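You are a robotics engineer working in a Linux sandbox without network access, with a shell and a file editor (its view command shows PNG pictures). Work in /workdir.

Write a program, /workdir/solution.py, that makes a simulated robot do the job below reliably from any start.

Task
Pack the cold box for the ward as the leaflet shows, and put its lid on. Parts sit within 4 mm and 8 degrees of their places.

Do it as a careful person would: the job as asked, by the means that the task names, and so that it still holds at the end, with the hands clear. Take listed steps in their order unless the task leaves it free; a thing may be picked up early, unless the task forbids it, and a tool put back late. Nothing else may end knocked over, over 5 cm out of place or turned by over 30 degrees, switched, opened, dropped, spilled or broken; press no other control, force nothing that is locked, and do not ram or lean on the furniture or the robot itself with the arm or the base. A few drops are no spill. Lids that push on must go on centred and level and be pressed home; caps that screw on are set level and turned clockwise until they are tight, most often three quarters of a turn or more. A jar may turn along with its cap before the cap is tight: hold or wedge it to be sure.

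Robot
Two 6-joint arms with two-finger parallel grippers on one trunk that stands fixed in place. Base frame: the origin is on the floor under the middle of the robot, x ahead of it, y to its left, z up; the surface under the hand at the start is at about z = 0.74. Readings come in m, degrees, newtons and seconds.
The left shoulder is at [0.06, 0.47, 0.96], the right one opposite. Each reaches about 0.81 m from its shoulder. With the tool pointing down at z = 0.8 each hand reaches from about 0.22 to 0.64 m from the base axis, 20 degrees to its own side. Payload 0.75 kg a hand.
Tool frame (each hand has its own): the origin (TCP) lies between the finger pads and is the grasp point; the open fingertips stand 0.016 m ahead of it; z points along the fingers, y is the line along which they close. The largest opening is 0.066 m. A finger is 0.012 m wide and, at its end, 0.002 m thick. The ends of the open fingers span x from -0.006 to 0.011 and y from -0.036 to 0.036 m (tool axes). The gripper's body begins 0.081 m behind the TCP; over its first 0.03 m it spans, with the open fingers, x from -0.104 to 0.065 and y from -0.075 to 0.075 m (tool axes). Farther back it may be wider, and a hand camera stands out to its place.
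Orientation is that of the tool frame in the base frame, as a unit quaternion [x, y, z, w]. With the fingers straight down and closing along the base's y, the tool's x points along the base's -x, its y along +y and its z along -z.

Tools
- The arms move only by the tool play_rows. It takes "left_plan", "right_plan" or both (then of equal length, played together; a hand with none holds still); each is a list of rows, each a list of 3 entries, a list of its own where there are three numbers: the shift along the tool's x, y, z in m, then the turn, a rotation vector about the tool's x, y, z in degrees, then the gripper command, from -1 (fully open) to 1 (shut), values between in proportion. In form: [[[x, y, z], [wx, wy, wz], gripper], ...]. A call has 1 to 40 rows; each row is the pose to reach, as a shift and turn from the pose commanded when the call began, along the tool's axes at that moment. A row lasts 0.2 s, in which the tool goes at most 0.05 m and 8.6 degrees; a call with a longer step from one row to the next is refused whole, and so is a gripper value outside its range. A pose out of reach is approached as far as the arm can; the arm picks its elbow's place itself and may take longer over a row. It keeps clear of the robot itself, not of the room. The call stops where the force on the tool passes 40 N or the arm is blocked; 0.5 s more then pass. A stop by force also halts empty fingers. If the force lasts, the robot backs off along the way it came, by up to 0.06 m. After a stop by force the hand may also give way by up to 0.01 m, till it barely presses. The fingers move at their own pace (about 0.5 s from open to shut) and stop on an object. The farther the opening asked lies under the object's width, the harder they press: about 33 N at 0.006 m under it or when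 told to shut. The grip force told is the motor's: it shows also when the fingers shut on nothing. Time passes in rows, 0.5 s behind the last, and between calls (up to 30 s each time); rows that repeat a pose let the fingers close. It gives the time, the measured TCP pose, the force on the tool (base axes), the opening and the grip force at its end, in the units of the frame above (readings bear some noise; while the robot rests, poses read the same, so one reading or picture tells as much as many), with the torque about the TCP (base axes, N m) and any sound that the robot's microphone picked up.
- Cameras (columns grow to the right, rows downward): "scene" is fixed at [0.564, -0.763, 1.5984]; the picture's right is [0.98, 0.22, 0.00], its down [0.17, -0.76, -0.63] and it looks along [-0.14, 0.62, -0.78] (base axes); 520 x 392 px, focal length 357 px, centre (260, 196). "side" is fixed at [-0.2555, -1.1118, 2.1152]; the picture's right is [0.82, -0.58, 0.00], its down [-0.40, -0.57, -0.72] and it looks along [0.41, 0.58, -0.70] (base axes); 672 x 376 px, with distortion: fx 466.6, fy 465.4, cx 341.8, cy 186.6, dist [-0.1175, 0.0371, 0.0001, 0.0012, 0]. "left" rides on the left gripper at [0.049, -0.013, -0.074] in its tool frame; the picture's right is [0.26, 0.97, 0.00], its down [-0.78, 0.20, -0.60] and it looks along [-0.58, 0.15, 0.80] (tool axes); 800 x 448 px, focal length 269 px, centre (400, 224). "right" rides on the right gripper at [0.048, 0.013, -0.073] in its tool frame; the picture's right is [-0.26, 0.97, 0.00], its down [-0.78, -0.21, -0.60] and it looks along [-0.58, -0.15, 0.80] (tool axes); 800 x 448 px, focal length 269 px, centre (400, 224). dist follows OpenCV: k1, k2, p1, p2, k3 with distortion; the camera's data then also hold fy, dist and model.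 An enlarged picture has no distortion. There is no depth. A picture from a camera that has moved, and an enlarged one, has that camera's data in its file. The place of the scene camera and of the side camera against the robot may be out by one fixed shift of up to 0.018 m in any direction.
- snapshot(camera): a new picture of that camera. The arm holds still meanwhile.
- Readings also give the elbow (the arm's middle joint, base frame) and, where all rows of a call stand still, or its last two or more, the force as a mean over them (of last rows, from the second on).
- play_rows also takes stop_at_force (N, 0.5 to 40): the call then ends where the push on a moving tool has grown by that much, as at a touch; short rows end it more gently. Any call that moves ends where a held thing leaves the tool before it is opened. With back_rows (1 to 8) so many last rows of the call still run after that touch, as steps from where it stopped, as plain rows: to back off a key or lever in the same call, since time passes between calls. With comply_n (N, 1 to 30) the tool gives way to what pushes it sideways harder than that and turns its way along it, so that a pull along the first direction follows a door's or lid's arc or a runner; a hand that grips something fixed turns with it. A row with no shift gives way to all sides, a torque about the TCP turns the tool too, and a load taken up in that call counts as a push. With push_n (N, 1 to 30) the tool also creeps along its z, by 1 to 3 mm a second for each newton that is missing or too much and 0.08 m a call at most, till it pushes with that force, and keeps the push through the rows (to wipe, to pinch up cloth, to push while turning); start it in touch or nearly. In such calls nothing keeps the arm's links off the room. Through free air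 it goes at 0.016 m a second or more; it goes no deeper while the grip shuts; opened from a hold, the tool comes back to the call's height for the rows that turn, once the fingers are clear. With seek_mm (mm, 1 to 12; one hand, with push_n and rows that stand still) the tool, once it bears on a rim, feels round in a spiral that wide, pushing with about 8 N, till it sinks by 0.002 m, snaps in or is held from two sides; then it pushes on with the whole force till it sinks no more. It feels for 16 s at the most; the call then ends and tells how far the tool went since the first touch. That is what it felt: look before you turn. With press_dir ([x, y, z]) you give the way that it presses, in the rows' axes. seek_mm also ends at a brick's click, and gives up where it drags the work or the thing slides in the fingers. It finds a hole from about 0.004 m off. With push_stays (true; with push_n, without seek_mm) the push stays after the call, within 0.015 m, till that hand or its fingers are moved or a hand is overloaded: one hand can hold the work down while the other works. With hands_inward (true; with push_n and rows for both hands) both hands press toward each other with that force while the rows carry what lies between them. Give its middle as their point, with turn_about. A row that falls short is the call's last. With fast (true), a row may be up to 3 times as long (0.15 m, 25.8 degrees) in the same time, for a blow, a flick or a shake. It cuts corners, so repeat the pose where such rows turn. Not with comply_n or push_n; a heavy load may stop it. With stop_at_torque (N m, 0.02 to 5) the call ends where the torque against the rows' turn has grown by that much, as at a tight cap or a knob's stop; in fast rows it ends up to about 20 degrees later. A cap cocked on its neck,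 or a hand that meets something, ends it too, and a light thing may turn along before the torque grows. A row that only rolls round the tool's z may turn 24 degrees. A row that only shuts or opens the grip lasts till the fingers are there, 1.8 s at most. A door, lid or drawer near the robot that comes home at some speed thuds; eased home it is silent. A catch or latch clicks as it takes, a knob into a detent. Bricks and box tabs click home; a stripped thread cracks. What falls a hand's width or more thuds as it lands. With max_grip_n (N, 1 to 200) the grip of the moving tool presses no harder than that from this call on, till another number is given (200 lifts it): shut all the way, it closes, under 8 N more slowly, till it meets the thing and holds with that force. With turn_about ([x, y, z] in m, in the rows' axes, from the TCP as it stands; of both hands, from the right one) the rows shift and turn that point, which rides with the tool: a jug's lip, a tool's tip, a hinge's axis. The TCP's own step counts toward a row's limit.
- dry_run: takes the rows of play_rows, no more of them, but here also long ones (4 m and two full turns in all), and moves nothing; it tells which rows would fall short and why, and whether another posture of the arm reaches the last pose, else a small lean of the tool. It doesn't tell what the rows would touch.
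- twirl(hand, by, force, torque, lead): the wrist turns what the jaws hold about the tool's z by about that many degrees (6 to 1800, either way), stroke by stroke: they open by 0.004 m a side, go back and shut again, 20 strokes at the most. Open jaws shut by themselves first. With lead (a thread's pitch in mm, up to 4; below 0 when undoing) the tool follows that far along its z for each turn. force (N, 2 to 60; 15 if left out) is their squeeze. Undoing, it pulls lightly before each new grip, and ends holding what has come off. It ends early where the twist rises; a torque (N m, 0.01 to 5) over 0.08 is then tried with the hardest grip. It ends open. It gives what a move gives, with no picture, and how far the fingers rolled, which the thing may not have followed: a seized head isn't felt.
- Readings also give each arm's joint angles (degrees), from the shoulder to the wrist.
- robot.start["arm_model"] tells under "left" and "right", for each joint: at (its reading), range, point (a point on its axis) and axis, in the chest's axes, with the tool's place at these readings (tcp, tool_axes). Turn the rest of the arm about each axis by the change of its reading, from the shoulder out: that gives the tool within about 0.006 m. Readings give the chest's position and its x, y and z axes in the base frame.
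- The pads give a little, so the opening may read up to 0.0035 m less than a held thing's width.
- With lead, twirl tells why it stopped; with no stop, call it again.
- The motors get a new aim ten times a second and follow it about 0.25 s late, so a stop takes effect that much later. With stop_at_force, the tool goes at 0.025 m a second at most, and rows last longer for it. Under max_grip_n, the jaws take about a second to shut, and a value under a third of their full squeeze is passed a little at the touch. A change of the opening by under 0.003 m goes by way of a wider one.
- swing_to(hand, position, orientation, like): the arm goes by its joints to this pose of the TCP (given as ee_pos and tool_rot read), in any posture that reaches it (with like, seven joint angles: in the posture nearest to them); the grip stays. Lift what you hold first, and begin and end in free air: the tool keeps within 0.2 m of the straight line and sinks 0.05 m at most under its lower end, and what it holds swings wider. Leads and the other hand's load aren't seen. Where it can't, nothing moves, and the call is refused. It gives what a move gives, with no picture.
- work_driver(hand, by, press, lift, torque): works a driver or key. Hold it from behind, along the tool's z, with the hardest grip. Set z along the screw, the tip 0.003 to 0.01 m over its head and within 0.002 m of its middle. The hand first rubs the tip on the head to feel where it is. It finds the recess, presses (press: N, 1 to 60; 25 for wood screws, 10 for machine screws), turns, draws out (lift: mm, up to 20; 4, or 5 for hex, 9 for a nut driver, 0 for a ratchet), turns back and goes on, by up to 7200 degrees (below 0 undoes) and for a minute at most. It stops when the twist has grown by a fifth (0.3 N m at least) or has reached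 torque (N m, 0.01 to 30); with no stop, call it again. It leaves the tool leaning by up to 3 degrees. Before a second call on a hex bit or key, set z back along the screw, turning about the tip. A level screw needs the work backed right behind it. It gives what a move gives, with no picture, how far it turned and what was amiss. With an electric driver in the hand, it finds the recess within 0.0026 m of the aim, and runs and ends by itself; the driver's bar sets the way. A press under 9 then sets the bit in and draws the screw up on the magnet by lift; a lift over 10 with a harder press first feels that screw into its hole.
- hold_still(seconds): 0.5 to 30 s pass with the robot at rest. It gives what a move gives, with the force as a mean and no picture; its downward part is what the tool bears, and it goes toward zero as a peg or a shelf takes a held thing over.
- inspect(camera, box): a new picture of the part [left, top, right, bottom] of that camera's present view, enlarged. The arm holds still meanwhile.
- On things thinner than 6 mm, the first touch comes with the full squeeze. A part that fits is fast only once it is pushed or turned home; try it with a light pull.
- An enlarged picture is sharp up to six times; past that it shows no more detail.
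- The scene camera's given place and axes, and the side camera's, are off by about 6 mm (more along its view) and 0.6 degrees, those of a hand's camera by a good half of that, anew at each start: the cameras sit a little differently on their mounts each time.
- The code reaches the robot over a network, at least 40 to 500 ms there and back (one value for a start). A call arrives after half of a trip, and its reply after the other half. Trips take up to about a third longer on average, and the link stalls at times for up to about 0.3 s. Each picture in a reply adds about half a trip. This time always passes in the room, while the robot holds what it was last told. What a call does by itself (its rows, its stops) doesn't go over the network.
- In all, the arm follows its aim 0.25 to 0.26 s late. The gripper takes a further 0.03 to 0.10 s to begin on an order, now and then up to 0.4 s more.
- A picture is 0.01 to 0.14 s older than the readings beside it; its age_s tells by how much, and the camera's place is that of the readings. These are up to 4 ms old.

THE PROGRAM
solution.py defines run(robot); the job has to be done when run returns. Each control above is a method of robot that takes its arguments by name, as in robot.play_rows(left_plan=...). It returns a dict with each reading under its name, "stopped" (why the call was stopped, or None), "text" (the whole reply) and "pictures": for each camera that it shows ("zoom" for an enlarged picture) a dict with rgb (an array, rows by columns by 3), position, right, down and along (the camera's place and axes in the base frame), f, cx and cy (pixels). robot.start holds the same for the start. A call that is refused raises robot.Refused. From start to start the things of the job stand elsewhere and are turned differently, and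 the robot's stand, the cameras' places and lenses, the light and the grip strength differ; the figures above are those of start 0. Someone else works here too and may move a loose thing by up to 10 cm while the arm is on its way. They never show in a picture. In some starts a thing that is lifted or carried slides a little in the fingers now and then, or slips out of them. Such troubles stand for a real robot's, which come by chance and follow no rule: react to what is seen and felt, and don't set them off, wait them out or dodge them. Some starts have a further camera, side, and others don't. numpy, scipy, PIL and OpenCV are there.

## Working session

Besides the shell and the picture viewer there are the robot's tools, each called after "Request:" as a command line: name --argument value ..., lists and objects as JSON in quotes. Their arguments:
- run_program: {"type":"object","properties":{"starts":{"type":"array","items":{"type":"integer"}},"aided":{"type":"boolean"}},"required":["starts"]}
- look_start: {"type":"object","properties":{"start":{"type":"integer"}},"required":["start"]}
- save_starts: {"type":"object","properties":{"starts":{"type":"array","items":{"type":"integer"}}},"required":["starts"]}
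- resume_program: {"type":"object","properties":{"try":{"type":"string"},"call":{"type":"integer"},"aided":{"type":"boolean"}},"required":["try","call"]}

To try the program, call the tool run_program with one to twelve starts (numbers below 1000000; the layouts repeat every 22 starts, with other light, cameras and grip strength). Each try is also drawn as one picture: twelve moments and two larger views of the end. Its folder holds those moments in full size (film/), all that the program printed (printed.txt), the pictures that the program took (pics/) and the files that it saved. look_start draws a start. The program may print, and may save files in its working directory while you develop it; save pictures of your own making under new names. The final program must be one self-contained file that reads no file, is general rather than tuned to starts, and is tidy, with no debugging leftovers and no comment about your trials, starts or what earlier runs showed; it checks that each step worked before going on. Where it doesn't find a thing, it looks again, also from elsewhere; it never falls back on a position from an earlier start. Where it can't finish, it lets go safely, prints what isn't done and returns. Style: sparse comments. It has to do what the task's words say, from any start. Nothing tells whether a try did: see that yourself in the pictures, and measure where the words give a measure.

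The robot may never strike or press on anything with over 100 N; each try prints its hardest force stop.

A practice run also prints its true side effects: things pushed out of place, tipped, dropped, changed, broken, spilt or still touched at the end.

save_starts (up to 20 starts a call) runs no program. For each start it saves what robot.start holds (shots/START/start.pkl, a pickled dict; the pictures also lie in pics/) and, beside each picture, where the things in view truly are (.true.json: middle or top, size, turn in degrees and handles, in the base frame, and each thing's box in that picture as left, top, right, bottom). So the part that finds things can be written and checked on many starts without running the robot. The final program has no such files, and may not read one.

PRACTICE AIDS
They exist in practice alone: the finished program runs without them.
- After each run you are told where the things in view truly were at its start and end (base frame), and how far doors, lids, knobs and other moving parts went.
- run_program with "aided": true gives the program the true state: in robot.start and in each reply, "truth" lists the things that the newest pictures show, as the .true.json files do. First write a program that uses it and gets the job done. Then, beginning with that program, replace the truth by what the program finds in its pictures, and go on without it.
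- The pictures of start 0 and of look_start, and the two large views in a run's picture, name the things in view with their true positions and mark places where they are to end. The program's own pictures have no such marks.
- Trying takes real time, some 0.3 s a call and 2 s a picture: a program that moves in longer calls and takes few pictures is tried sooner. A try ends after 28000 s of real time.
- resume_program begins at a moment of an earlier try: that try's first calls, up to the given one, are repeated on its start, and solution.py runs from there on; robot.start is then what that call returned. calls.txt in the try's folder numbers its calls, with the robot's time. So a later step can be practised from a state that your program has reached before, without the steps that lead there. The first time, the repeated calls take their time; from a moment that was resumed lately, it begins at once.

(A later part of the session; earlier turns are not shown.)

```bash
cd /workdir && cat src/c_parts.py src/d_arm.py
```

```text
# ---------------------------------------------------------------- the hand and the parts

DOWN = rot("y", 180)
PAD_X = 0.003
TIPS = corners((-0.002, 0, 0.015), (0.009, 0, 0.015))[[0, -1]]
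BODY = [corners((-0.033, -0.077, -0.102), (0.033, 0.077, -0.074)),
        corners((0.03, -0.036, -0.115), (0.067, 0.036, -0.066)),
        corners((-0.104, -0.026, -0.138), (-0.033, 0.026, -0.092)),
        corners((-0.036, -0.036, -0.24), (0.036, 0.036, -0.1))]
BODY_POINTS = np.vstack([lattice(C, n) for C, n in zip(BODY, [(4, 9, 2), (3, 4, 3), (4, 3, 3), (3, 3, 5)])])
HAND_BALLS = [(0, 0, -0.01), (0, 0, -0.15), (0.045, 0, -0.09), (-0.078, 0, -0.115)] + [(0, y, z) for y in (-0.05, 0, 0.05) for z in (-0.05, -0.09)]
WEDGE = np.array([p for x0, x1 in ((-0.021, -0.001), (0.018, 0.0086)) for y0, y1 in ((0.003, -0.0008), (0.0235, 0.0006))
                  for p in ((x0, y0, -0.037), (x1, y1, 0.0145))])
KNUCKLE = corners((-0.027, 0.003, -0.078), (0.022, 0.0265, -0.036))
LUMP = np.array([(0.018 + x, y, z - 0.049) for x, z, _ in ring(0.0115, 0, 8) for y in (0.004, 0.0265)])
FINGER_POINTS = np.vstack([lattice(WEDGE, (4, 2, 9)), lattice(KNUCKLE, (4, 3, 3)), LUMP])


def both_fingers(P, opening):
    return [(P + [0, opening / 2, 0]) * [1, side, 1] for side in (1, -1)]


HAND_CORNERS = np.vstack(BODY[:3] + both_fingers(TIPS, 0.066))


def finger_solids(opening):
    return [planes(P) for C in (WEDGE, KNUCKLE, LUMP) for P in both_fingers(C, opening)]


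def hand_points(opening):
    return np.vstack(both_fingers(FINGER_POINTS, opening) + [BODY_POINTS])


def fingertips(opening):
    edges = [Edge(P, "black", keep=lambda P: P[:, 2] > -0.012) for P in both_fingers(np.array(
        [(x, y, 0.014) for x in (-0.00095, 0.0086) for y in (-0.00075, 0.00045)]
        + [(-0.0124, 0.0022, -0.02), (0.0141, 0.0022, -0.02), (-0.015, 0.0161, -0.02), (0.0151, 0.0161, -0.02)]), opening)]
    return Shape(edges, [], (0, 0, 0))


class Kind(Shape):
    """A part's looks and bulk, and how it is held. Its frame has the origin in the middle of its foot."""

    def __init__(self, name, count, edges, slabs, markers, paint, turns, spots, lowest, pitches, lying=None):
        self.slabs = np.array([s + (0.0,) * (7 - len(s)) for s in slabs])
        outlines = [prism(*s, n=3) for s in self.slabs]
        self.points = np.unique(np.vstack(outlines).round(4), axis=0)
        self.foot = self.points[self.points[:, 2] == 0]
        self.height, self.radius = self.points[:, 2].max(), norm(self.points[:, :2], axis=1).max()
        self.skin = np.vstack([lattice(corners(P.min(0), P.max(0)), 2 + (np.ptp(P, axis=0) / 0.02).astype(int)) for P in outlines])
        super().__init__(edges, [planes(P) for P in outlines], (0, 0, 0.7 * self.height))
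        self.name, self.count, self.markers, self.paint, self.turns = name, count, markers.split(), paint, turns
        self.rests = [np.eye(4)] + ([] if lying is None else [lying @ pose((0, 0, -self.height / 2))])
        self.widths = np.array([width for _, width in spots])
        self.pitches, self.round = np.asarray(pitches, float), len(spots) > 16
        G = np.array([T for T, _ in spots])[:, None] @ DOWN @ rot("y", -self.pitches) @ pose((-PAD_X, 0, -0.005))
        self.grasps = raised(G, np.maximum(lowest - xf(G, TIPS)[..., 2].min(-1), 0) - 0.02 * (np.abs(self.pitches) > 110))
        usable = [[distance(xf(g, hand_points(w + 0.012)), self.slabs).min() > 0.001 for g in row]
                  for row, w in zip(self.grasps, self.widths)]
        self.effort = np.where(usable, (G[..., 2, 1] / 0.09) ** 2, np.inf)

    def levelled(self, T):
        """The nearest pose in which the part rests on level ground."""
        up = T[2, :3]
        down = unit(up * [1, 1, 0]) if self.turns > 2 and abs(up[2]) < 0.7 else np.sign(up) * (np.abs(up) == np.abs(up).max())
        return turned(T, self.centre, down, UP)

    def squared(self, hold, point):
        """A pose in the hand after the pads have centred the part at this point of it."""
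        across = hold[1, :3]
        hold = turned(hold, point, unit(across * [1, 1, 0] if self.round else np.rint(across * [1, 1, 0])), np.array([0.0, 1, 0]))
        return shifted(hold, xf(hold, point) * [0, -1, 0])


def around(z, width, step):
    return [(at(0, 0, z, a), width) for a in range(0, 360, step)]


def outward(n=40):
    return ring(1.0, 0.0, n)


TILTS, ALL_TILTS = np.arange(-52.5, 53, 7.5), np.arange(-135, 136, 7.5)
RIM, FLOOR, RIBS, FOAM, SOCKET, PLUG = 0.1, 0.016, 0.068, 0.0298, 0.022, 0.008
HOLES, SLOT = [(0.03, 0.03), (-0.03, 0.03), (-0.03, -0.03)], (0.03, -0.03)
SHELL = prism(0.106, 0.076, 0, RIM, 0.014)
PACK_BODY = filleted(0.0098, 0.057, 0, 0.0566, 0.005, 0.0046)
LOGGER_BODY = filleted(0.015, 0.006, 0, 0.06, 0.0029, 0.0022)
FOAM_BODY = prism(0.0625, 0.0585, 0, FOAM, 0.0078)
POST = np.vstack([drum(0.0079, FOAM, 0.0705), ring(0.0064, 0.072)])
PACK_CAP = np.vstack([drum(0.0084, 0.0566, 0.0715), ring(0.0074, 0.0725)])
VIAL_CAP = np.vstack([drum(0.011, 0.055, 0.0573), ring(0.0103, 0.058)])
HANDLE = np.vstack([prism(0.0358, 0.0083, 0.0435, 0.0455), prism(0.0353, 0.0078, 0.045, 0.046),
                    prism(0.0342, 0.0065, 0.0222, 0.04)])

BOX = Kind(
    "cold box", 1,
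    [Edge(SHELL, "blue"), Edge(rounded(0.0921, 0.0622, 0.0002, RIM)[::-1], "blue", "grey", UP)],
    [(0.008, 0.062, 0, RIM, 0, x, 0) for x in (-0.098, 0.098)] + [(0.092, 0.008, 0, RIM, 0, 0, y) for y in (-0.068, 0.068)]
    + [(0.008, 0.008, 0, RIM, 0.008, x, y) for x in (-0.096, 0.096) for y in (-0.066, 0.066)] + [(0.09, 0.06, 0, FLOOR)],
    "blue", [(SHELL, 1), (rounded(0.092, 0.062, 0.001, RIM), 0)], 2,
    [(at(x, y, 0.086, a), 0.016) for x in (-0.04, 0, 0.04) for y in (-0.068, 0.068) for a in (0, 180)]
    + [(at(x, 0, 0.086, a), 0.016) for x in (-0.098, 0.098) for a in (90, 270)], 0.076, np.arange(-30, 31, 7.5))
PACK = Kind(
    "cool pack", 2,
    [Edge(PACK_BODY, "glossy cyan", keep=lambda P: P[:, 2] > 0.045, glossy=True),
     Edge(PACK_BODY, "glossy cyan", keep=lambda P: P[:, 2] <= 0.045, glossy=True, extra=True),
     Edge(PACK_CAP, "grey", "glossy cyan|board", extra=True)]
    + [Edge(PACK_CAP, "grey", "grey", shade=s, extra=True) for s in (1, -1)],
    [(0.0099, 0.057, 0, 0.0566, 0.005), (0.0084, 0.0084, 0.0566, 0.074, 0.0084)],
    "cyan", [(PACK_BODY, 1), (PACK_CAP, 0)], 2, around(0.066, 0.0168, 15), 0.0585, np.arange(-90, 91, 7.5),
    pose((0, 0, 0.01)) @ rot("y", 90))
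INSERT = Kind(
    "vial insert", 1,
    [Edge(FOAM_BODY, "foam"), Edge(POST, "white", "foam"), Edge(rounded(0.01924, 0.0086, 0.0024, 0.03, *SLOT), "yellow", None, UP, line=True)]
    + [Edge(ring(0.016, FOAM, 40, *xy), "foam", "foam", UP, shade=-1) for xy in HOLES],
    [(0.0625, 0.0585, 0, FOAM, 0.0078), (0.0079, 0.0079, FOAM, 0.072, 0.0079)],
    "dark foam", [(FOAM_BODY, 1), (POST, 0), (rounded(0.02, 0.012, 0.002, FOAM, 0.03, -0.034), 0)], 1,
    around(0.057, 0.0158, 15), 0.04, TILTS)
VIAL = Kind(
    "vial", 3,
    [Edge(VIAL_CAP, "orange"), Edge(ring(0.0151, 0.0262), "orange", "grey", outward(), extra=True),
     Edge(ring(0.0151, 0.0363)[::-1], "orange", "grey", outward()[::-1], extra=True)],
    [(0.015, 0.015, 0, 0.042, 0.015), (0.0103, 0.0103, 0.042, 0.058, 0.0103)],
    "orange", [(drum(0.015, 0, 0.026), 0), (drum(0.015, 0.026, 0.036), 1), (drum(0.015, 0.036, 0.042), 0), (VIAL_CAP, 1)], 24,
    around(0.036, 0.03, 15), SOCKET + 0.003, ALL_TILTS, pose((0, 0, 0.015)) @ rot("y", 90))
LOGGER = Kind(
    "logger", 1, [Edge(LOGGER_BODY, "yellow")], [(0.015, 0.006, 0, 0.06, 0.0029)], "yellow", [(LOGGER_BODY, 1)], 2,
    [(at(0, 0, 0.046, a), 0.03 if a % 180 else 0.012) for a in range(0, 360, 90)], SOCKET + 0.008, ALL_TILTS,
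    pose((0, 0, 0.006)) @ rot("x", -90))
LID = Kind(
    "lid", 1,
    [Edge(rounded(0.106, 0.076, 0.014, 0.0222), "white", None, UP, shade=1), Edge(HANDLE, "blue"),
     Edge(prism(0.106, 0.076, 0.0085, 0.0222, 0.014), "grey", "board|blue", extra=True)],
    [(0.106, 0.076, PLUG, 0.0222, 0.014), (0.0342, 0.0065, 0.0222, 0.046), (0.088, 0.058, 0, PLUG)],
    "blue", [(HANDLE, 1)], 2, [(T @ rot("x", a), w) for T, w in around(0.035, 0.014, 180) for a in (0, -7, 7, -14, 14)], 0.026, np.arange(-37.5, 38, 7.5))
KINDS = [BOX, LID, INSERT, PACK, VIAL, LOGGER]
TOPS = {PACK: ("glossy cyan", lattice(corners((-0.004, -0.048, 0.0566), (0.004, 0.048, 0.0566)), (2, 12, 1))),
        VIAL: ("orange", ring(0.007, 0.058, 12)), LOGGER: ("yellow", lattice(corners((-0.011, -0.003, 0.06), (0.011, 0.003, 0.06)), (6, 2, 1)))}


class Part:
    def __init__(self, kind, T):
        self.kind, self.T = kind, T
        self.seat = self.in_box = self.seen = None
        self.misses = np.zeros(kind.effort.shape)

    @property
    def centre(self):
        return xf(self.T, (0, 0, self.kind.height / 2))

    def solids(self, grow=0.0):
        return moved(self.T, self.kind.solids, grow)


# ---------------------------------------------------------------- finding parts

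def in_work_area(P):
    return (P[..., 0] > 0.2) & (P[..., 0] < 0.8) & (np.abs(P[..., 1]) < 0.8)


def open_pixels(view, z, others):
    """Where the picture shows the work area at this height with nothing known in front of it."""
    w, h = view.size // 5
    uv = (np.stack(np.meshgrid(np.arange(w), np.arange(h)), -1).reshape(-1, 2) + 0.5) * view.size / (w, h) - 0.5
    P = view.on_plane(uv, z)
    ok = in_work_area(P)
    ok[ok] = ~hidden(view.eye, P[ok], view.blockers + list(others))
    return cv2.resize(ok.reshape(h, w).astype(np.float32), tuple(view.size), interpolation=cv2.INTER_LINEAR) > 0.9


def match(view, kind, signed, poses):
    """Slides each pose till its painted silhouette covers the kind's colour; gives (score, pose), best first."""
    uv = np.vstack([view.project(xf(T, P)) for T in poses[::2] for P, _ in kind.paint])
    middle, half = (uv.min(0) + uv.max(0)) / 2, min(np.ptp(uv, axis=0).max() / 2, 500)
    k = min(1.0, 20 / half)
    n, slide = int(2 * half * k) + 10, int(0.7 * half * k) + 2
    origin = middle * k - n / 2
    small = cv2.resize(signed, None, fx=k, fy=k, interpolation=cv2.INTER_AREA)
    shift = np.c_[np.eye(2), slide - origin - (k - 1) / 2]
    window = cv2.warpAffine(small, shift, (n + 2 * slide,) * 2)
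    out = []
    for T in poses:
        paint = np.zeros((n, n), np.uint8)
        for P, value in kind.paint[::1 if xf(inv(T), view.eye)[2] > 0.03 else -1]:
            outline = np.clip(view.project(xf(T, P)) * k - origin, -500, 500)
            cv2.fillConvexPoly(paint, cv2.convexHull((outline * 16).astype(np.int32)), value, shift=4)
        template = 2.0 * paint.astype(np.float32) - cv2.dilate(paint, np.ones((7, 7)))
        scores = cv2.matchTemplate(window, template, cv2.TM_CCORR) / max(np.abs(template).sum(), 1)
        _, score, _, place = cv2.minMaxLoc(scores)
        c = xf(T, kind.centre)
        out.append((score, shifted(T, view.on_plane(view.project(c) + (np.array(place) - slide) / k, c[2]) - c)))
    return sorted(out, key=lambda x: -x[0])


def blobs(view, kind, others, z):
    """Patches of a kind's colour that are about its size: where they are, and a map that is positive on them."""
    free = open_pixels(view, z - 0.01, others)
    size = np.prod(np.sort(np.ptp(next(P for P, value in kind.paint if value), axis=0))[1:])
    for marker in kind.markers:
        signed = (2 * view.colour(marker) - 1) * free
        mask = cv2.morphologyEx((signed > 0).astype(np.uint8), cv2.MORPH_CLOSE, np.ones((3, 3)))
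        _, _, stats, centres = cv2.connectedComponentsWithStats(mask)
        for i in 1 + np.argsort(-stats[1:, 4])[:10]:
            p = view.on_plane(centres[i], z)
            if stats[i, 4] >= 25 and 0.08 < stats[i, 4] * (view.depth(p) / view.f) ** 2 / size < 6:
                yield p, signed


def spot(view, kind, others=(), level=TABLE + 0.003, tilt=2.5):
    """Fits of the parts of one kind that a picture shows, apart from the solids known."""
    info, found = spread(0.02, 0.002 * tilt, tilt, 10), []
    for p, signed in blobs(view, kind, others, level + kind.height / 2):
        if any(norm(xf(F.T, kind.centre) - p) < kind.radius + 0.02 for F in found):
            continue
        for _ in range(3 if kind is BOX else 1):
            poses = [at(p[0], p[1], level, yaw) @ rest for rest in kind.rests
                     for yaw in range(0, 360 // (kind.turns if rest is kind.rests[0] else 1), 15)]
            guesses = match(view, kind, signed, poses)
            p = guesses[0][1][:3, 3]
        tried, fits = [], []
        for score, T in guesses:
            if score > max(0.25, guesses[0][0] - 0.2) and len(tried) < 4 and all(gap(T, U)[1] > 40 for U in tried):
                tried.append(T)
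                fits.append(fit([view], kind, T, info, others, 0.003 + 0.15 * kind.radius))
        fits = [F for F in fits if F.good(0.55, 8 + kind.radius * view.f / view.depth(p) / 3)]
        if fits:
            found.append(max(fits, key=lambda F: F.merit))
    return found


# ---------------------------------------------------------------- the arms

UPPER, FOREARM, HAND = np.array([0.06, 0.0, 0.3]), 0.3, 0.1998
BEND = np.degrees(np.arctan2(UPPER[0], UPPER[2]))
JOINTS = "zyyzyz"
LONGEST = 0.602
PLATE = (0.157, 0.82)

# What may differ between the read and the true arm: joint zeros, give under load, and the hand's seat.
DOUBTS = np.array([0.7, 1.0, 1.0, 3.0, 3.0, 3.0] + [1.0, 1.0, 1.5, 1.5] + [0.004] * 3 + [0.008] * 3)

# How far a held part may have slid and swung, where the search for it begins, and the trust in what it finds.
LOAD_DOUBTS = [(0.0008, 0.5, 0.004, [0], 1.0), (0.002, 1.5, 0.007, [0], 0.9), (0.008, 10, 0.014, [0, -12, 12, -27, 27], 0.7)]


class Stuck(Exception):
    pass


class Slipped(Exception):
    pass


def links(shoulder, q):
    """Frames behind each joint, and the tool's."""
    T, out = pose(shoulder), []
    for i, step in enumerate([(0, 0, 0), UPPER, (0, 0, 0), (0, 0, FOREARM), (0, 0, 0), (0, 0, HAND)]):
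        T = T @ rot(JOINTS[i], q[..., i])
        out.append(T)
        T = T @ pose(step)
    return out + [T]


def joints(shoulder, T):
    """Joint angles for tool poses, drawn in where they lie too far out, and how far that is."""
    w = T[..., :3, 3] - HAND * T[..., :3, 2] - shoulder
    r, z, a = np.hypot(w[..., 0], w[..., 1]), w[..., 2], norm(UPPER)
    short = np.maximum(r - np.sqrt(np.maximum(LONGEST ** 2 - z * z, 0.01)), 0)
    r = r - short
    e = np.arccos(np.clip((r * r + z * z - a * a - FOREARM ** 2) / (2 * a * FOREARM), -1, 1))
    lean = np.arctan2(r, z) - np.arctan2(FOREARM * np.sin(e), a + FOREARM * np.cos(e))
    turn, lean, e = np.degrees([np.arctan2(w[..., 1], w[..., 0]), lean, e])
    M = rot("y", -lean - e) @ rot("z", -turn) @ T
    wrist = np.degrees([np.arctan2(M[..., 1, 2], M[..., 0, 2]), np.arccos(np.clip(M[..., 2, 2], -1, 1)),
                        np.arctan2(M[..., 2, 1], -M[..., 2, 0])])
    return np.stack([turn, lean - BEND, e + BEND, *wrist], -1), short


def strain(q, short):
    """How awkward postures are; infinite where they will not do."""
    elbow, roll, pitch, spin = q[..., 2], np.abs(q[..., 3]), q[..., 4], np.abs(q[..., 5])
    cost = ((np.maximum(55 - elbow, 0) / 18) ** 2 + (np.maximum(42 - pitch, 0) / 14) ** 2 + (roll / 70) ** 2
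            + (spin / 200) ** 2 + (np.maximum(spin - 145, 0) / 15) ** 2 + (np.maximum(pitch - 105, 0) / 10) ** 2)
    fine = (short == 0) & (elbow < 141) & (pitch > 14) & (pitch < 120) & (roll < 130) & (spin < 166) & (np.abs(q[..., 0]) < 115)
    return np.where(fine, cost, np.inf)


def off_plate(T):
    """How far the hand keeps from the front and top of the robot's own base plate."""
    return norm(np.maximum(xf(T, HAND_CORNERS)[..., ::2] - PLATE, 0), axis=-1).min(-1)


def loads(q):
    """Gravity's lever on shoulder, elbow, forearm and wrist, about 1 at the most."""
    s1, s2 = np.sin(np.radians(q[..., 1] + BEND)), np.sin(np.radians(q[..., 1] + q[..., 2]))
    c2, (_, _, _, s3, s4, _), (_, _, _, c3, c4, _) = (np.cos(np.radians(q[..., 1] + q[..., 2])),
                                                     np.moveaxis(np.sin(np.radians(q)), -1, 0), np.moveaxis(np.cos(np.radians(q)), -1, 0))
    out = s2 * c4 + c2 * c3 * s4
    return np.stack([0.62 * s1 + 0.42 * s2 + 0.07 * out, 0.9 * s2 + 0.15 * out, -s2 * s3 * s4, s2 * c3 * c4 + c2 * s4], -1)


def ease(n):
    t = np.arange(1, n + 1) / n
    return t * t * (3 - 2 * t)


class Arm:
    def __init__(self, robot, side):
        start = robot.start
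        self.robot, self.side, self.sign = robot, side, 1 if side == "left" else -1
        self.shoulder = np.add(start["chest position"], start["arm_model"][side]["point"][1])
        self.errors = np.zeros(len(DOUBTS))
        self.held = self.hold = self.hold_seen = self.pinch = None
        self.read(start)
        self.aperture = self.opening
        self.given_mount = inv(self.nominal(self.q)) @ camera_pose(start["pictures"][side])
        self.mount = self.given_mount
        self.lens = View(start["pictures"][side])
        self.home = self.solve(self.station(0.34, 0.5, 1.02, -90, -10))[0]
        self.play = np.zeros(6)
        self.aim = self.nominal(self.order(self.q, self.play))

    def nominal(self, q):
        return links(self.shoulder, q)[-1]

    def station(self, x, y, z, yaw, pitch):
        """A tool pose given for the left arm, mirrored for the right."""
        return at(x, y * self.sign, z, yaw * self.sign) @ DOWN @ rot("y", -pitch)

    def body(self, q=None):
        """Centres of balls of about 0.03 m that fill the forearm and the hand."""
        frames = links(self.shoulder, self.q if q is None else q)
        forearm = [(0, 0, z) for z in np.arange(0, FOREARM + 0.01, 0.05)]
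        return np.concatenate([xf(frames[2], forearm), xf(frames[-1], HAND_BALLS)], -2)

    def read(self, reply):
        T = pose(reply[self.side + "_ee_pos"], Rotation.from_quat(reply[self.side + "_tool_rot"]).as_matrix())
        self.settle(T)
        self.opening = reply[self.side + "_grip_width"]

    def settle(self, T):
        q, short = joints(self.shoulder, T)
        self.q, self.overreach = q, T[:3, 3] - self.nominal(q)[:3, 3]

    def flex(self, q):
        out = self.errors[:6] + 0 * q
        out[..., 1:5] += self.errors[6:10] * loads(q)
        return out

    @property
    def seat(self):
        return pose(self.errors[10:13], expm(self.errors[13:16]))

    def true(self, q):
        return self.nominal(q + self.flex(q)) @ self.seat

    @property
    def tool(self):
        return shifted(self.true(self.q), self.overreach)

    def solve(self, T):
        """Joint readings at which the tool truly has these poses, and by how much they are out of reach."""
        bent, short = joints(self.shoulder, T @ inv(self.seat))
        return bent - self.flex(bent - self.flex(bent)), short

    def strain(self, T):
        room = off_plate(T)
        return np.where(room < 0.032, np.inf, strain(*self.solve(T)) + (np.maximum(0.055 - room, 0) / 0.015) ** 2)

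    def friction(self, q):
        """Sag and dead band of each joint, in degrees."""
        load = loads(q)[..., :1]
        return load * [0, 1.45, 0, 0, 0, 0] + [0, 0, 0.45, 0, 0, 0], load * [0, 0.9, 0, 0, 0, 0] + [0.19, 0, 0.29, 0.05, 0.04, 0.13]

    def order(self, q, play):
        sag, band = self.friction(q)
        return q - sag + band * play

    def send(self, poses, **options):
        D = inv(self.aim) @ np.array(poses)
        turns = Rotation.from_matrix(D[:, :3, :3]).as_rotvec(degrees=True)
        grip = float(np.clip(1 - self.aperture / 0.033, -1, 1))
        rows = [[d[:3, 3].tolist(), w.tolist(), grip] for d, w in zip(D, turns)]
        reply = self.robot.play_rows(**{self.side + "_plan": rows}, **options)
        self.read(reply)
        self.aim = poses[-1]
        if reply["stopped"] or options:
            self.forget_aim()
        if self.held is not None and self.aperture == 0 and self.opening < 0.005:
            raise Slipped
        return reply

    def forget_aim(self):
        self.play = np.zeros(6)
        self.aim = self.nominal(self.order(self.q, self.play))

    def follow(self, path, touching=False):
        """Goes through these joint readings, leading each joint by its dead band. False if stopped on the way."""
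        before, last, play, poses = self.q, self.q, self.play, [self.aim]
        for q in path:
            play = np.clip(play + (q - last) / 0.08, -1, 1)
            T, last, A = self.nominal(self.order(q, play)), q, poses[-1]
            n = int(max(np.divide(gap(A, T), (0.048, 8.3)))) + 1
            poses += [blend(A, T, (k + 1) / n) for k in range(n)]
        poses = poses[1:]
        while poses:
            n = next((k for k, T in enumerate(poses[:40]) if gap(T, self.aim)[1] > 170), 40)
            if self.send(poses[:n])["stopped"]:
                return False
            poses = poses[n:]
        self.play = play
        if not touching:
            sag, band = self.friction(self.q)
            left = np.clip((self.order(last, play) - self.q + sag) / band, -1, 1)
            self.play = np.where(((self.q - before) * play > 0.3) & (np.abs(play) == 1), play, left)
            self.aim = self.nominal(self.order(self.q, self.play))
        return True

    def line(self, goal, step=0.012, touching=False, lead=1.0):
        """A straight line of the true tool, at about this many m a row; all but the height is done after a share lead of it."""
        start = self.tool
        t = ease(int(max(np.divide(gap(start, goal), (step, 250 * step)))) + 2)
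        poses = np.array([blend(start, goal, min(s / lead, 1)) for s in t])
        poses[:, 2, 3] = start[2, 3] + t * (goal[2, 3] - start[2, 3])
        return self.trace(poses, touching)

    def trace(self, poses, touching=False):
        return self.follow(np.unwrap(np.vstack([self.q, self.solve(poses)[0]]), period=360, axis=0)[1:], touching)

    def relax(self):
        """Takes the command back to where the arm has come to rest, so that it no longer presses."""
        A, B = self.aim, self.nominal(self.order(self.q, 0))
        n = int(max(np.divide(gap(A, B), (0.01, 4)))) + 1
        self.send([blend(A, B, t) for t in ease(n)])
        self.forget_aim()

    def press(self, force, seconds, **options):
        down = inv(self.nominal(self.q))[:3, :3] @ -UP
        return self.send([self.aim] * int(5 * seconds), push_n=force, press_dir=down.tolist(), **options)

    def reach(self, goal, within=0.001, step=0.012, tries=3, point=(0, 0, 0)):
        """Like line, with corrections till a point on the tool is where it should be."""
        for _ in range(tries):
            if not self.line(goal, step):
                return False
            if norm((xf(self.tool, point) - xf(goal, point)) * [1, 1, 0.5]) < within:
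                break
        return True

    def swing(self, stations):
        """Goes by the joints through these postures."""
        Q = np.vstack([self.q, stations])
        fine = np.vstack([a + np.linspace(0, 1, 12, endpoint=False)[:, None] * (b - a) for a, b in zip(Q, Q[1:])] + [Q[-1]])
        T = self.nominal(fine)
        steps = [max(np.divide(gap(A, B), (0.042, 7.6))) for A, B in zip(T, T[1:])]
        run = np.concatenate([[0], np.cumsum(np.maximum(steps, np.abs(np.diff(fine, axis=0)).max(1) / 12) + 1e-9)])
        n = int(run[-1]) + 4
        speed = np.cumsum(np.minimum(np.minimum(np.arange(1, n + 1) / 2, (np.arange(n, 0, -1) / 4) ** 1.5), 1))
        return self.follow(np.stack([np.interp(speed / speed[-1] * run[-1], run, x) for x in fine.T], 1))

    def grip(self, aperture):
        self.aperture = float(np.clip(aperture, 0, 0.066))
        self.send([self.aim] * 3)

    def solids(self, grow=0.0):
        return moved(self.tool, finger_solids(self.opening) + [planes(C) for C in BODY], grow)

    def picture(self):
        pic = self.robot.snapshot(camera=self.side)["pictures"][self.side]
        self.settle(camera_pose(pic) @ inv(self.given_mount))
        view = View(pic, self.tool @ self.mount)
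        view.arm, view.q, view.opening = self, self.q, self.opening
        self.place(view)
        return view

    def would_see(self, q, points, solids):
        self.lens.q, self.lens.opening = q, self.opening
        self.place(self.lens)
        load = [] if self.held is None else moved(self.true(q) @ self.hold, self.held.kind.solids, 0.004)
        return self.lens.sees(points, solids + load)

    def place(self, view):
        """Sets a picture's pose by the present calibration."""
        T = self.true(view.q)
        view.T, view.blockers = T @ self.mount, moved(T, finger_solids(view.opening), 0.002)

    def see_load(self, view, others):
        """Measures how the held part sits in the hand; False if the picture does not show it there."""
        kind, tool = self.held.kind, self.true(view.q)
        T = tool @ self.hold
        pinch, axes = xf(T, self.pinch), np.array([np.cross(tool[:3, 1], T[:3, 2]), tool[:3, 1], T[:3, 2]])
        lever = np.kron(np.eye(2), axes)
        lever[:3, 3:] = np.cross(pinch - xf(T, kind.centre), axes)
        best, most = None, 0
        for slide, swing, doubt, starts, trust in LOAD_DOUBTS[not self.hold_seen:]:
            doubts = [slide, 0.0006, slide, *np.radians([0.8, swing, 2 * swing if kind.round else 0.8])]
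            info = lever.T @ np.diag(1 / np.square(doubts)) @ lever
            for angle in starts:
                swung = pose(pinch, expm(np.radians(angle) * axes[1])) @ pose(-pinch) @ T
                F = fit([view], kind, swung, info, others, doubt)
                pierced = distance(xf(inv(F.T) @ tool, hand_points(view.opening + 0.004)), kind.slabs).min() < -0.003
                if best is None or trust * F.merit > most and not pierced:
                    best, most = F, trust * F.merit
            if best.share > 0.8 or best.total < 20:
                break
        if DEBUG: DEBUG("load", self, view, best)
        if best.good(0.6, 15):
            self.hold, self.hold_seen = inv(tool) @ best.T, True
        return best.good(0.6, 15) or best.total < 20

    def find_fingers(self, views):
        """Corrects the camera's mount by where its pictures show the fingertips."""
        seen = [View({"rgb": v.rgb, "f": v.f, "cx": v.c[0] + 0.5, "cy": v.c[1] + 0.5}, self.given_mount) for v in views]
        tips, info = fingertips(views[0].opening), spread(0.006, 0.006, 0.2, 0.2)
        for far in (0.008, 0.015):
            guesses = [fit(seen[:2], tips, pose(d), info, doubt=0.005, prior=np.eye(4))
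                       for d in itertools.product((-far, 0, far), (-far, 0, far), (-0.6 * far, 0.6 * far))]
            F = fit(seen, tips, max(guesses, key=lambda F: F.merit).T, info, doubt=0.002, prior=np.eye(4))
            if DEBUG: DEBUG("fingers", F.count, F.share, F.T[:3, 3])
            if F.good(0.5, 40):
                self.mount = inv(F.T) @ self.given_mount
            if F.good(0.7, 40):
                return


class Calibration:
    """Learns the arms' errors from pictures of the box, which stands level on the table."""

    def __init__(self, arms):
        self.arms, self.places, self.sightings = arms, [], []
        self.box_moved()

    def box_moved(self):
        self.fresh = True

    @property
    def box(self):
        x, y, yaw = self.places[-1]
        return at(x, y, TABLE, np.degrees(yaw))

    def add(self, view, F):
        if self.fresh:
            self.places.append(np.array([*F.T[:2, 3], np.radians(yaw_of(F.T))]))
            self.fresh = False
        k = len(self.places) - 1
        if any(s[0] is view.arm and s[2] == k and np.abs(s[1] - view.q).max() < 7 for s in self.sightings):
            return
        lever = np.eye(6)
        lever[:3, 3:] = np.cross(np.eye(3), view.eye - xf(F.T, BOX.centre)).T
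        doubt = lever @ np.linalg.inv(F.info + spread(1, 1, 90, 90)) @ lever.T + np.linalg.inv(spread(0.0012, 0.0012, 0.3, 0.3))
        turn = 180 * (abs(wrap(yaw_of(F.T) - np.degrees(self.places[k][2]))) > 90)
        self.sightings.append((view.arm, view.q, k, rot("z", turn) @ inv(F.T) @ view.T, np.linalg.inv(np.linalg.cholesky(doubt))))
        self.solve()

    def solve(self):
        m = len(DOUBTS)
        weights = np.concatenate([1 / DOUBTS ** 2] * 2 + [np.full(3 * len(self.places), 1e-3)])
        for step in range(4):
            H = np.diag(weights)
            g = -weights * np.concatenate([a.errors for a in self.arms] + [np.zeros(3 * len(self.places))])
            for arm, q, k, camera, whiten in self.sightings:
                frames = np.array(links(arm.shoulder, q + arm.flex(q)))
                tool, (x, y, yaw) = frames[-1] @ arm.seat, self.places[k]
                model, seen = tool @ arm.mount, at(x, y, TABLE, np.degrees(yaw)) @ camera
                p, R = model[:3, 3], tool[:3, :3].T
                axes = np.array([T[:3, "xyz".index(a)] for T, a in zip(frames, JOINTS)])
                own = np.radians(np.hstack([np.cross(axes, p - frames[:6, :3, 3]), axes]))
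                own = np.vstack([own, own[1:5] * loads(q)[:, None], np.hstack([R, 0 * R]), np.hstack([np.cross(R, p - tool[:3, 3]), R])])
                J, i = np.zeros((6, len(H))), m * self.arms.index(arm)
                J[:, i:i + m] = own.T
                J[:, 2 * m + 3 * k:2 * m + 3 * k + 3] = -np.array([[1, 0, 0, 0, 0, 0], [0, 1, 0, 0, 0, 0], [y - p[1], p[0] - x, 0, 0, 0, 1]]).T
                J, r = whiten @ J, whiten @ np.concatenate([seen[:3, 3] - p, logm(seen[:3, :3] @ model[:3, :3].T)])
                w = 1 / (1 + r @ r / 20) if step else 1.0
                H, g = H + w * J.T @ J, g + w * J.T @ r
            d = np.linalg.solve(H, g)
            for i, arm in enumerate(self.arms):
                arm.errors = arm.errors + d[m * i:m * i + m]
            self.places = list(np.array(self.places) + d[2 * m:].reshape(-1, 3))
```

```bash
cd /workdir && cat src/e_scene.py
```

```text
# ---------------------------------------------------------------- what stands where

CELL = 0.01
CELLS = np.stack(np.meshgrid(np.arange(0.15, 0.8, CELL), np.arange(-0.7, 0.7, CELL), [TABLE], indexing="ij"), -1)[:, :, 0]


def average(poses, weights):
    w = np.divide(weights, np.sum(weights))
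    return pose(w @ np.array(poses)[:, :3, 3], Rotation.from_matrix(np.array(poses)[:, :3, :3]).mean(w).as_matrix())


class Scene:
    def __init__(self, arms):
        self.arms, self.parts, self.box = arms, [], None
        self.calibration = Calibration(arms)
        self.bare = np.zeros(CELLS.shape[:2])

    def of(self, kind):
        return [p for p in self.parts if p.kind is kind]

    def standing(self, without=()):
        return [p for p in self.parts if p not in without and all(p is not a.held for a in self.arms)]

    def solids(self, without=(), grow=0.0):
        return [S for p in self.standing(without) for S in p.solids(grow)]

    def find_box(self, views):
        found = [(v, F) for v in views for F in spot(v, BOX, level=TABLE, tilt=6)]
        groups = [[(v, G) for v, G in found if gap(F.T, G.T)[0] < 0.08] for _, F in found]
        group = max(groups, key=lambda g: sum(F.count * F.share for _, F in g), default=[])
        if len(group) < 2:
            return
        self.calibration.box_moved()
        for view, F in sorted(group, key=lambda x: -x[1].count):
            self.calibration.add(view, F)
        for view in views:
            view.arm.place(view)
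            F = fit([view], BOX, self.calibration.box, spread(0.02, 0.02, 3, 3), doubt=0.025)
            if F.good(0.6, 90):
                self.calibration.add(view, F)
        for view in views:
            view.arm.place(view)
        self.box = Part(BOX, self.calibration.box)
        self.parts = [self.box] + [p for p in self.parts if p.kind is not BOX]

    def label_side(self, views):
        """Positive where the box's label is on its -y side, negative where on the other."""
        P = np.array([(x, -0.076, z) for x in np.linspace(-0.05, 0.05, 11) for z in np.linspace(0.037, 0.068, 5)])
        votes = 0.0
        for view in views:
            for side in (1, -1):
                W = xf(self.box.T, P * [1, side, 1])
                facing = unit(view.eye - W) @ self.box.T[:3, 1] * -side
                ok = view.sees(W, self.solids([self.box])) & (facing > 0.25)
                if ok.sum() > 15:
                    blue = sample(view.colour("blue"), view.project(W[ok])) > 0.3
                    votes += side * (facing[ok] * (1 - 2 * blue)).sum() / len(P)
        return votes

    def support(self, kind, T, views, others):
        """How well the pictures bear out a part at this pose, and the pose that they suggest."""
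        score, poses, weights = 0.0, [], []
        for view in views:
            if view.sees(xf(T, [kind.centre]), others)[0] or kind.radius > 0.05 and view.inside(xf(T, kind.centre)):
                F = fit([view], kind, T, spread(0.01, 0.003, 2.5, 6), others, 0.009)
                score += F.count * (1 - 0.5 / max(F.share, 0.25))
                if F.good(0.5, 10):
                    poses.append(F.T)
                    weights.append(F.merit / view.depth(xf(T, kind.centre)) ** 2)
        return (score, average(poses, weights)) if poses else (0.0, T)

    def levels(self):
        """Heights other than the table's on which a dropped part may have come to rest."""
        packed = any(p.seat is not None for p in self.of(INSERT))
        tops = [p.T[2, 3] + FOAM for p in self.of(INSERT) + self.of(LID) if p.seat is None][:1]
        return [TABLE + FLOOR + FOAM * packed, TABLE + RIM - 0.004] + tops

    def search(self, kind, views, loads=(), levels=()):
        """Adds the missing parts of a kind that the pictures show."""
        others, guesses = self.solids() + list(loads), []

        def possible(T):
            skin = xf(T, kind.skin)
            near = clearance(skin, self.standing())
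            return near > -0.009 and (skin[:, 2].min() < TABLE + 0.02 or near < 0.008)

        found = [F for v in views for z in [TABLE + 0.003, *levels] for F in spot(v, kind, others, z) if possible(F.T)]
        for F in sorted(found, key=lambda F: -F.merit):
            if sum(gap(F.T, T)[0] < 0.012 and F.T[:3, 2] @ T[:3, 2] > 0.9 for T in guesses) < 2:
                guesses.append(F.T)
        for score, T in sorted((self.support(kind, T, views, others) for T in guesses), key=lambda x: -x[0]):
            part = Part(kind, T)
            apart = all(norm(part.centre - p.centre) > 0.028 for p in self.of(kind))
            if score > 4 + 200 * kind.radius and apart and len(self.of(kind)) < kind.count:
                self.parts.append(part)

    def put_box(self, T):
        self.box.T = T
        for part in self.parts:
            if part.seat is not None:
                part.T = T @ part.in_box

    def see_box(self, view, loads, doubt):
        """Refits the box, also if it has been moved, and learns from it."""
        box, others, last = self.box, self.solids([self.box]) + loads, self.box.seen
        if last is not None and last.arm is view.arm and np.abs(last.q - view.q).max() < 15:
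            F = fit([view], BOX, box.T, spread(0.002, 0.002, 0.7, 0.7), others, 0.007)
            if F.good(0.8, 15) or F.total < 25:
                return self.adopt_box(view, F, F.good(0.8, 15))
        old = BOX.levelled(box.T)
        old[2, 3] = TABLE
        info = spread(doubt, 0.006, 1.5, 200 * doubt)
        F = fit([view], BOX, old, info, others, doubt)
        if F.share < 0.7 and F.total > 60:
            fits = [fit([view], BOX, shifted(old, d), info, others, 0.025) for d in ring(0.025, 0, 6)]
            if not any(G.good(0.8, 80) for G in fits):
                fits += spot(view, BOX, loads, TABLE)
            F = max(fits + [F], key=lambda F: F.merit)
            F.T = F.T @ rot("z", 180 * (F.T[:3, 0] @ old[:3, 0] < 0))
        self.adopt_box(view, F, F.good(0.7, 60) or F.good(0.85, 30) and gap(F.T, old)[0] < 0.01)

    def adopt_box(self, view, F, good):
        if DEBUG: DEBUG("box", view.arm, view, F)
        if good:
            if gap(F.T, self.box.T)[0] > 0.012:
                self.calibration.box_moved()
            relative = inv(view.T) @ F.T
            if F.count > 120:
                self.calibration.add(view, F)
                view.arm.place(view)
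            self.put_box(view.T @ relative)
            self.box.seen = view

    def see_packed(self, part, view, loads, loose=False):
        """Refits a part that is in its seat; loose, without taking for granted that it sits well."""
        flat = self.box.T @ at(*part.in_box[:2, 3], part.seat.place[2, 3], yaw_of(part.in_box))
        info = spread(0.004, 0.003, 3, 4) if loose else spread(0.002, 0.0012, 0.6, 1.5)
        F = fit([view], part.kind, flat, info, self.solids([part]) + loads, 0.007)
        if DEBUG: DEBUG("part", view.arm, view, F, part)
        if F.good(0.6, 14 + 400 * part.kind.radius):
            part.T, part.in_box, part.seen = F.T, inv(self.box.T) @ F.T, view
        return F.good(0.6, 14 + 400 * part.kind.radius)

    def shows_top(self, part, view):
        """Whether a picture has a small part's colour where its top should be."""
        if part.kind not in TOPS:
            return False
        colour, P = TOPS[part.kind]
        P = xf(part.T, P)
        P = P[view.sees(P, self.solids(grow=-0.001) + self.loads(view))]
        return len(P) > 7 and (sample(view.colour(colour), view.project(P)) > 0.3).mean() > 0.75

    def see_part(self, part, view, loads):
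        """Refits a loose part, also if it has been moved."""
        kind, others = part.kind, self.solids([part]) + loads
        rest, tilt = kind.levelled(part.T), 3 if kind.radius > 0.06 else 1.2
        if gap(rest, part.T)[1] > 9:
            rest, tilt = part.T, 5
        F = fit([view], kind, part.T, spread(0.008, 0.004, tilt, 8), others, 0.011, rest)
        if DEBUG: DEBUG("part", view.arm, view, F, part)
        if F.good(0.52 if gap(F.T, part.T)[0] < 0.005 else 0.65, 12 + 300 * kind.radius):
            part.T, part.seen = F.T, view
        elif F.total > 25 and F.share < 0.4:
            self.parts.remove(part)
            self.search(kind, [view], loads)
            if len(self.of(kind)) < kind.count:
                self.parts.append(part)

    def loads(self, view):
        """What the hands put between a camera and the scene."""
        solids = [S for a in self.arms if a.held for S in moved(a.tool @ a.hold, a.held.kind.solids, 0.004)]
        return solids + [S for a in self.arms if a is not view.arm for S in a.solids(0.01)]

    def update(self, view, doubt=0.012):
        """Brings the box and the parts near a camera up to date."""
        loads = self.loads(view)
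        if norm(self.box.centre - view.eye) < 0.45:
            self.see_box(view, loads, doubt)
        for part in sorted(self.standing([self.box]), key=lambda p: norm(p.centre - view.eye)):
            if norm(part.centre - view.eye) < 0.3 and view.inside(part.centre):
                if part.seat is None:
                    self.see_part(part, view, loads)
                elif part.kind is INSERT:
                    self.see_packed(part, view, loads)
        if not any(a.held for a in self.arms):
            self.map_ground(view)

    def map_ground(self, view):
        """Gathers where the table is bare, and where the boards and its near edge are."""
        P = CELLS.reshape(-1, 3)
        ok = view.inside(P) & (norm(P - view.eye, axis=1) < 0.65)
        ok[ok] = view.sees(P[ok], self.solids(grow=0.008))
        if ok.any():
            rgb = sample(view.smooth, view.project(P[ok]))
            taken = (view.likeness(rgb, "board") > 0.15) | (P[ok, 0] < 0.25) & (rgb.max(1) < 0.45 * view.white[2])
            self.bare[ok.reshape(self.bare.shape)] += (1 - 2.5 * taken) / norm(P[ok] - view.eye, axis=1) ** 2

    def room(self, least):
        """A function that tells how far points are from ground not known to be bare."""
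        far = cv2.distanceTransform((self.bare > least).astype(np.uint8), cv2.DIST_L2, 5) * CELL

        def lookup(P):
            i = np.clip(np.rint((P - CELLS[0, 0])[..., :2] / CELL).astype(int), 0, np.subtract(far.shape, 1))
            return far[i[..., 0], i[..., 1]]
        return lookup
```

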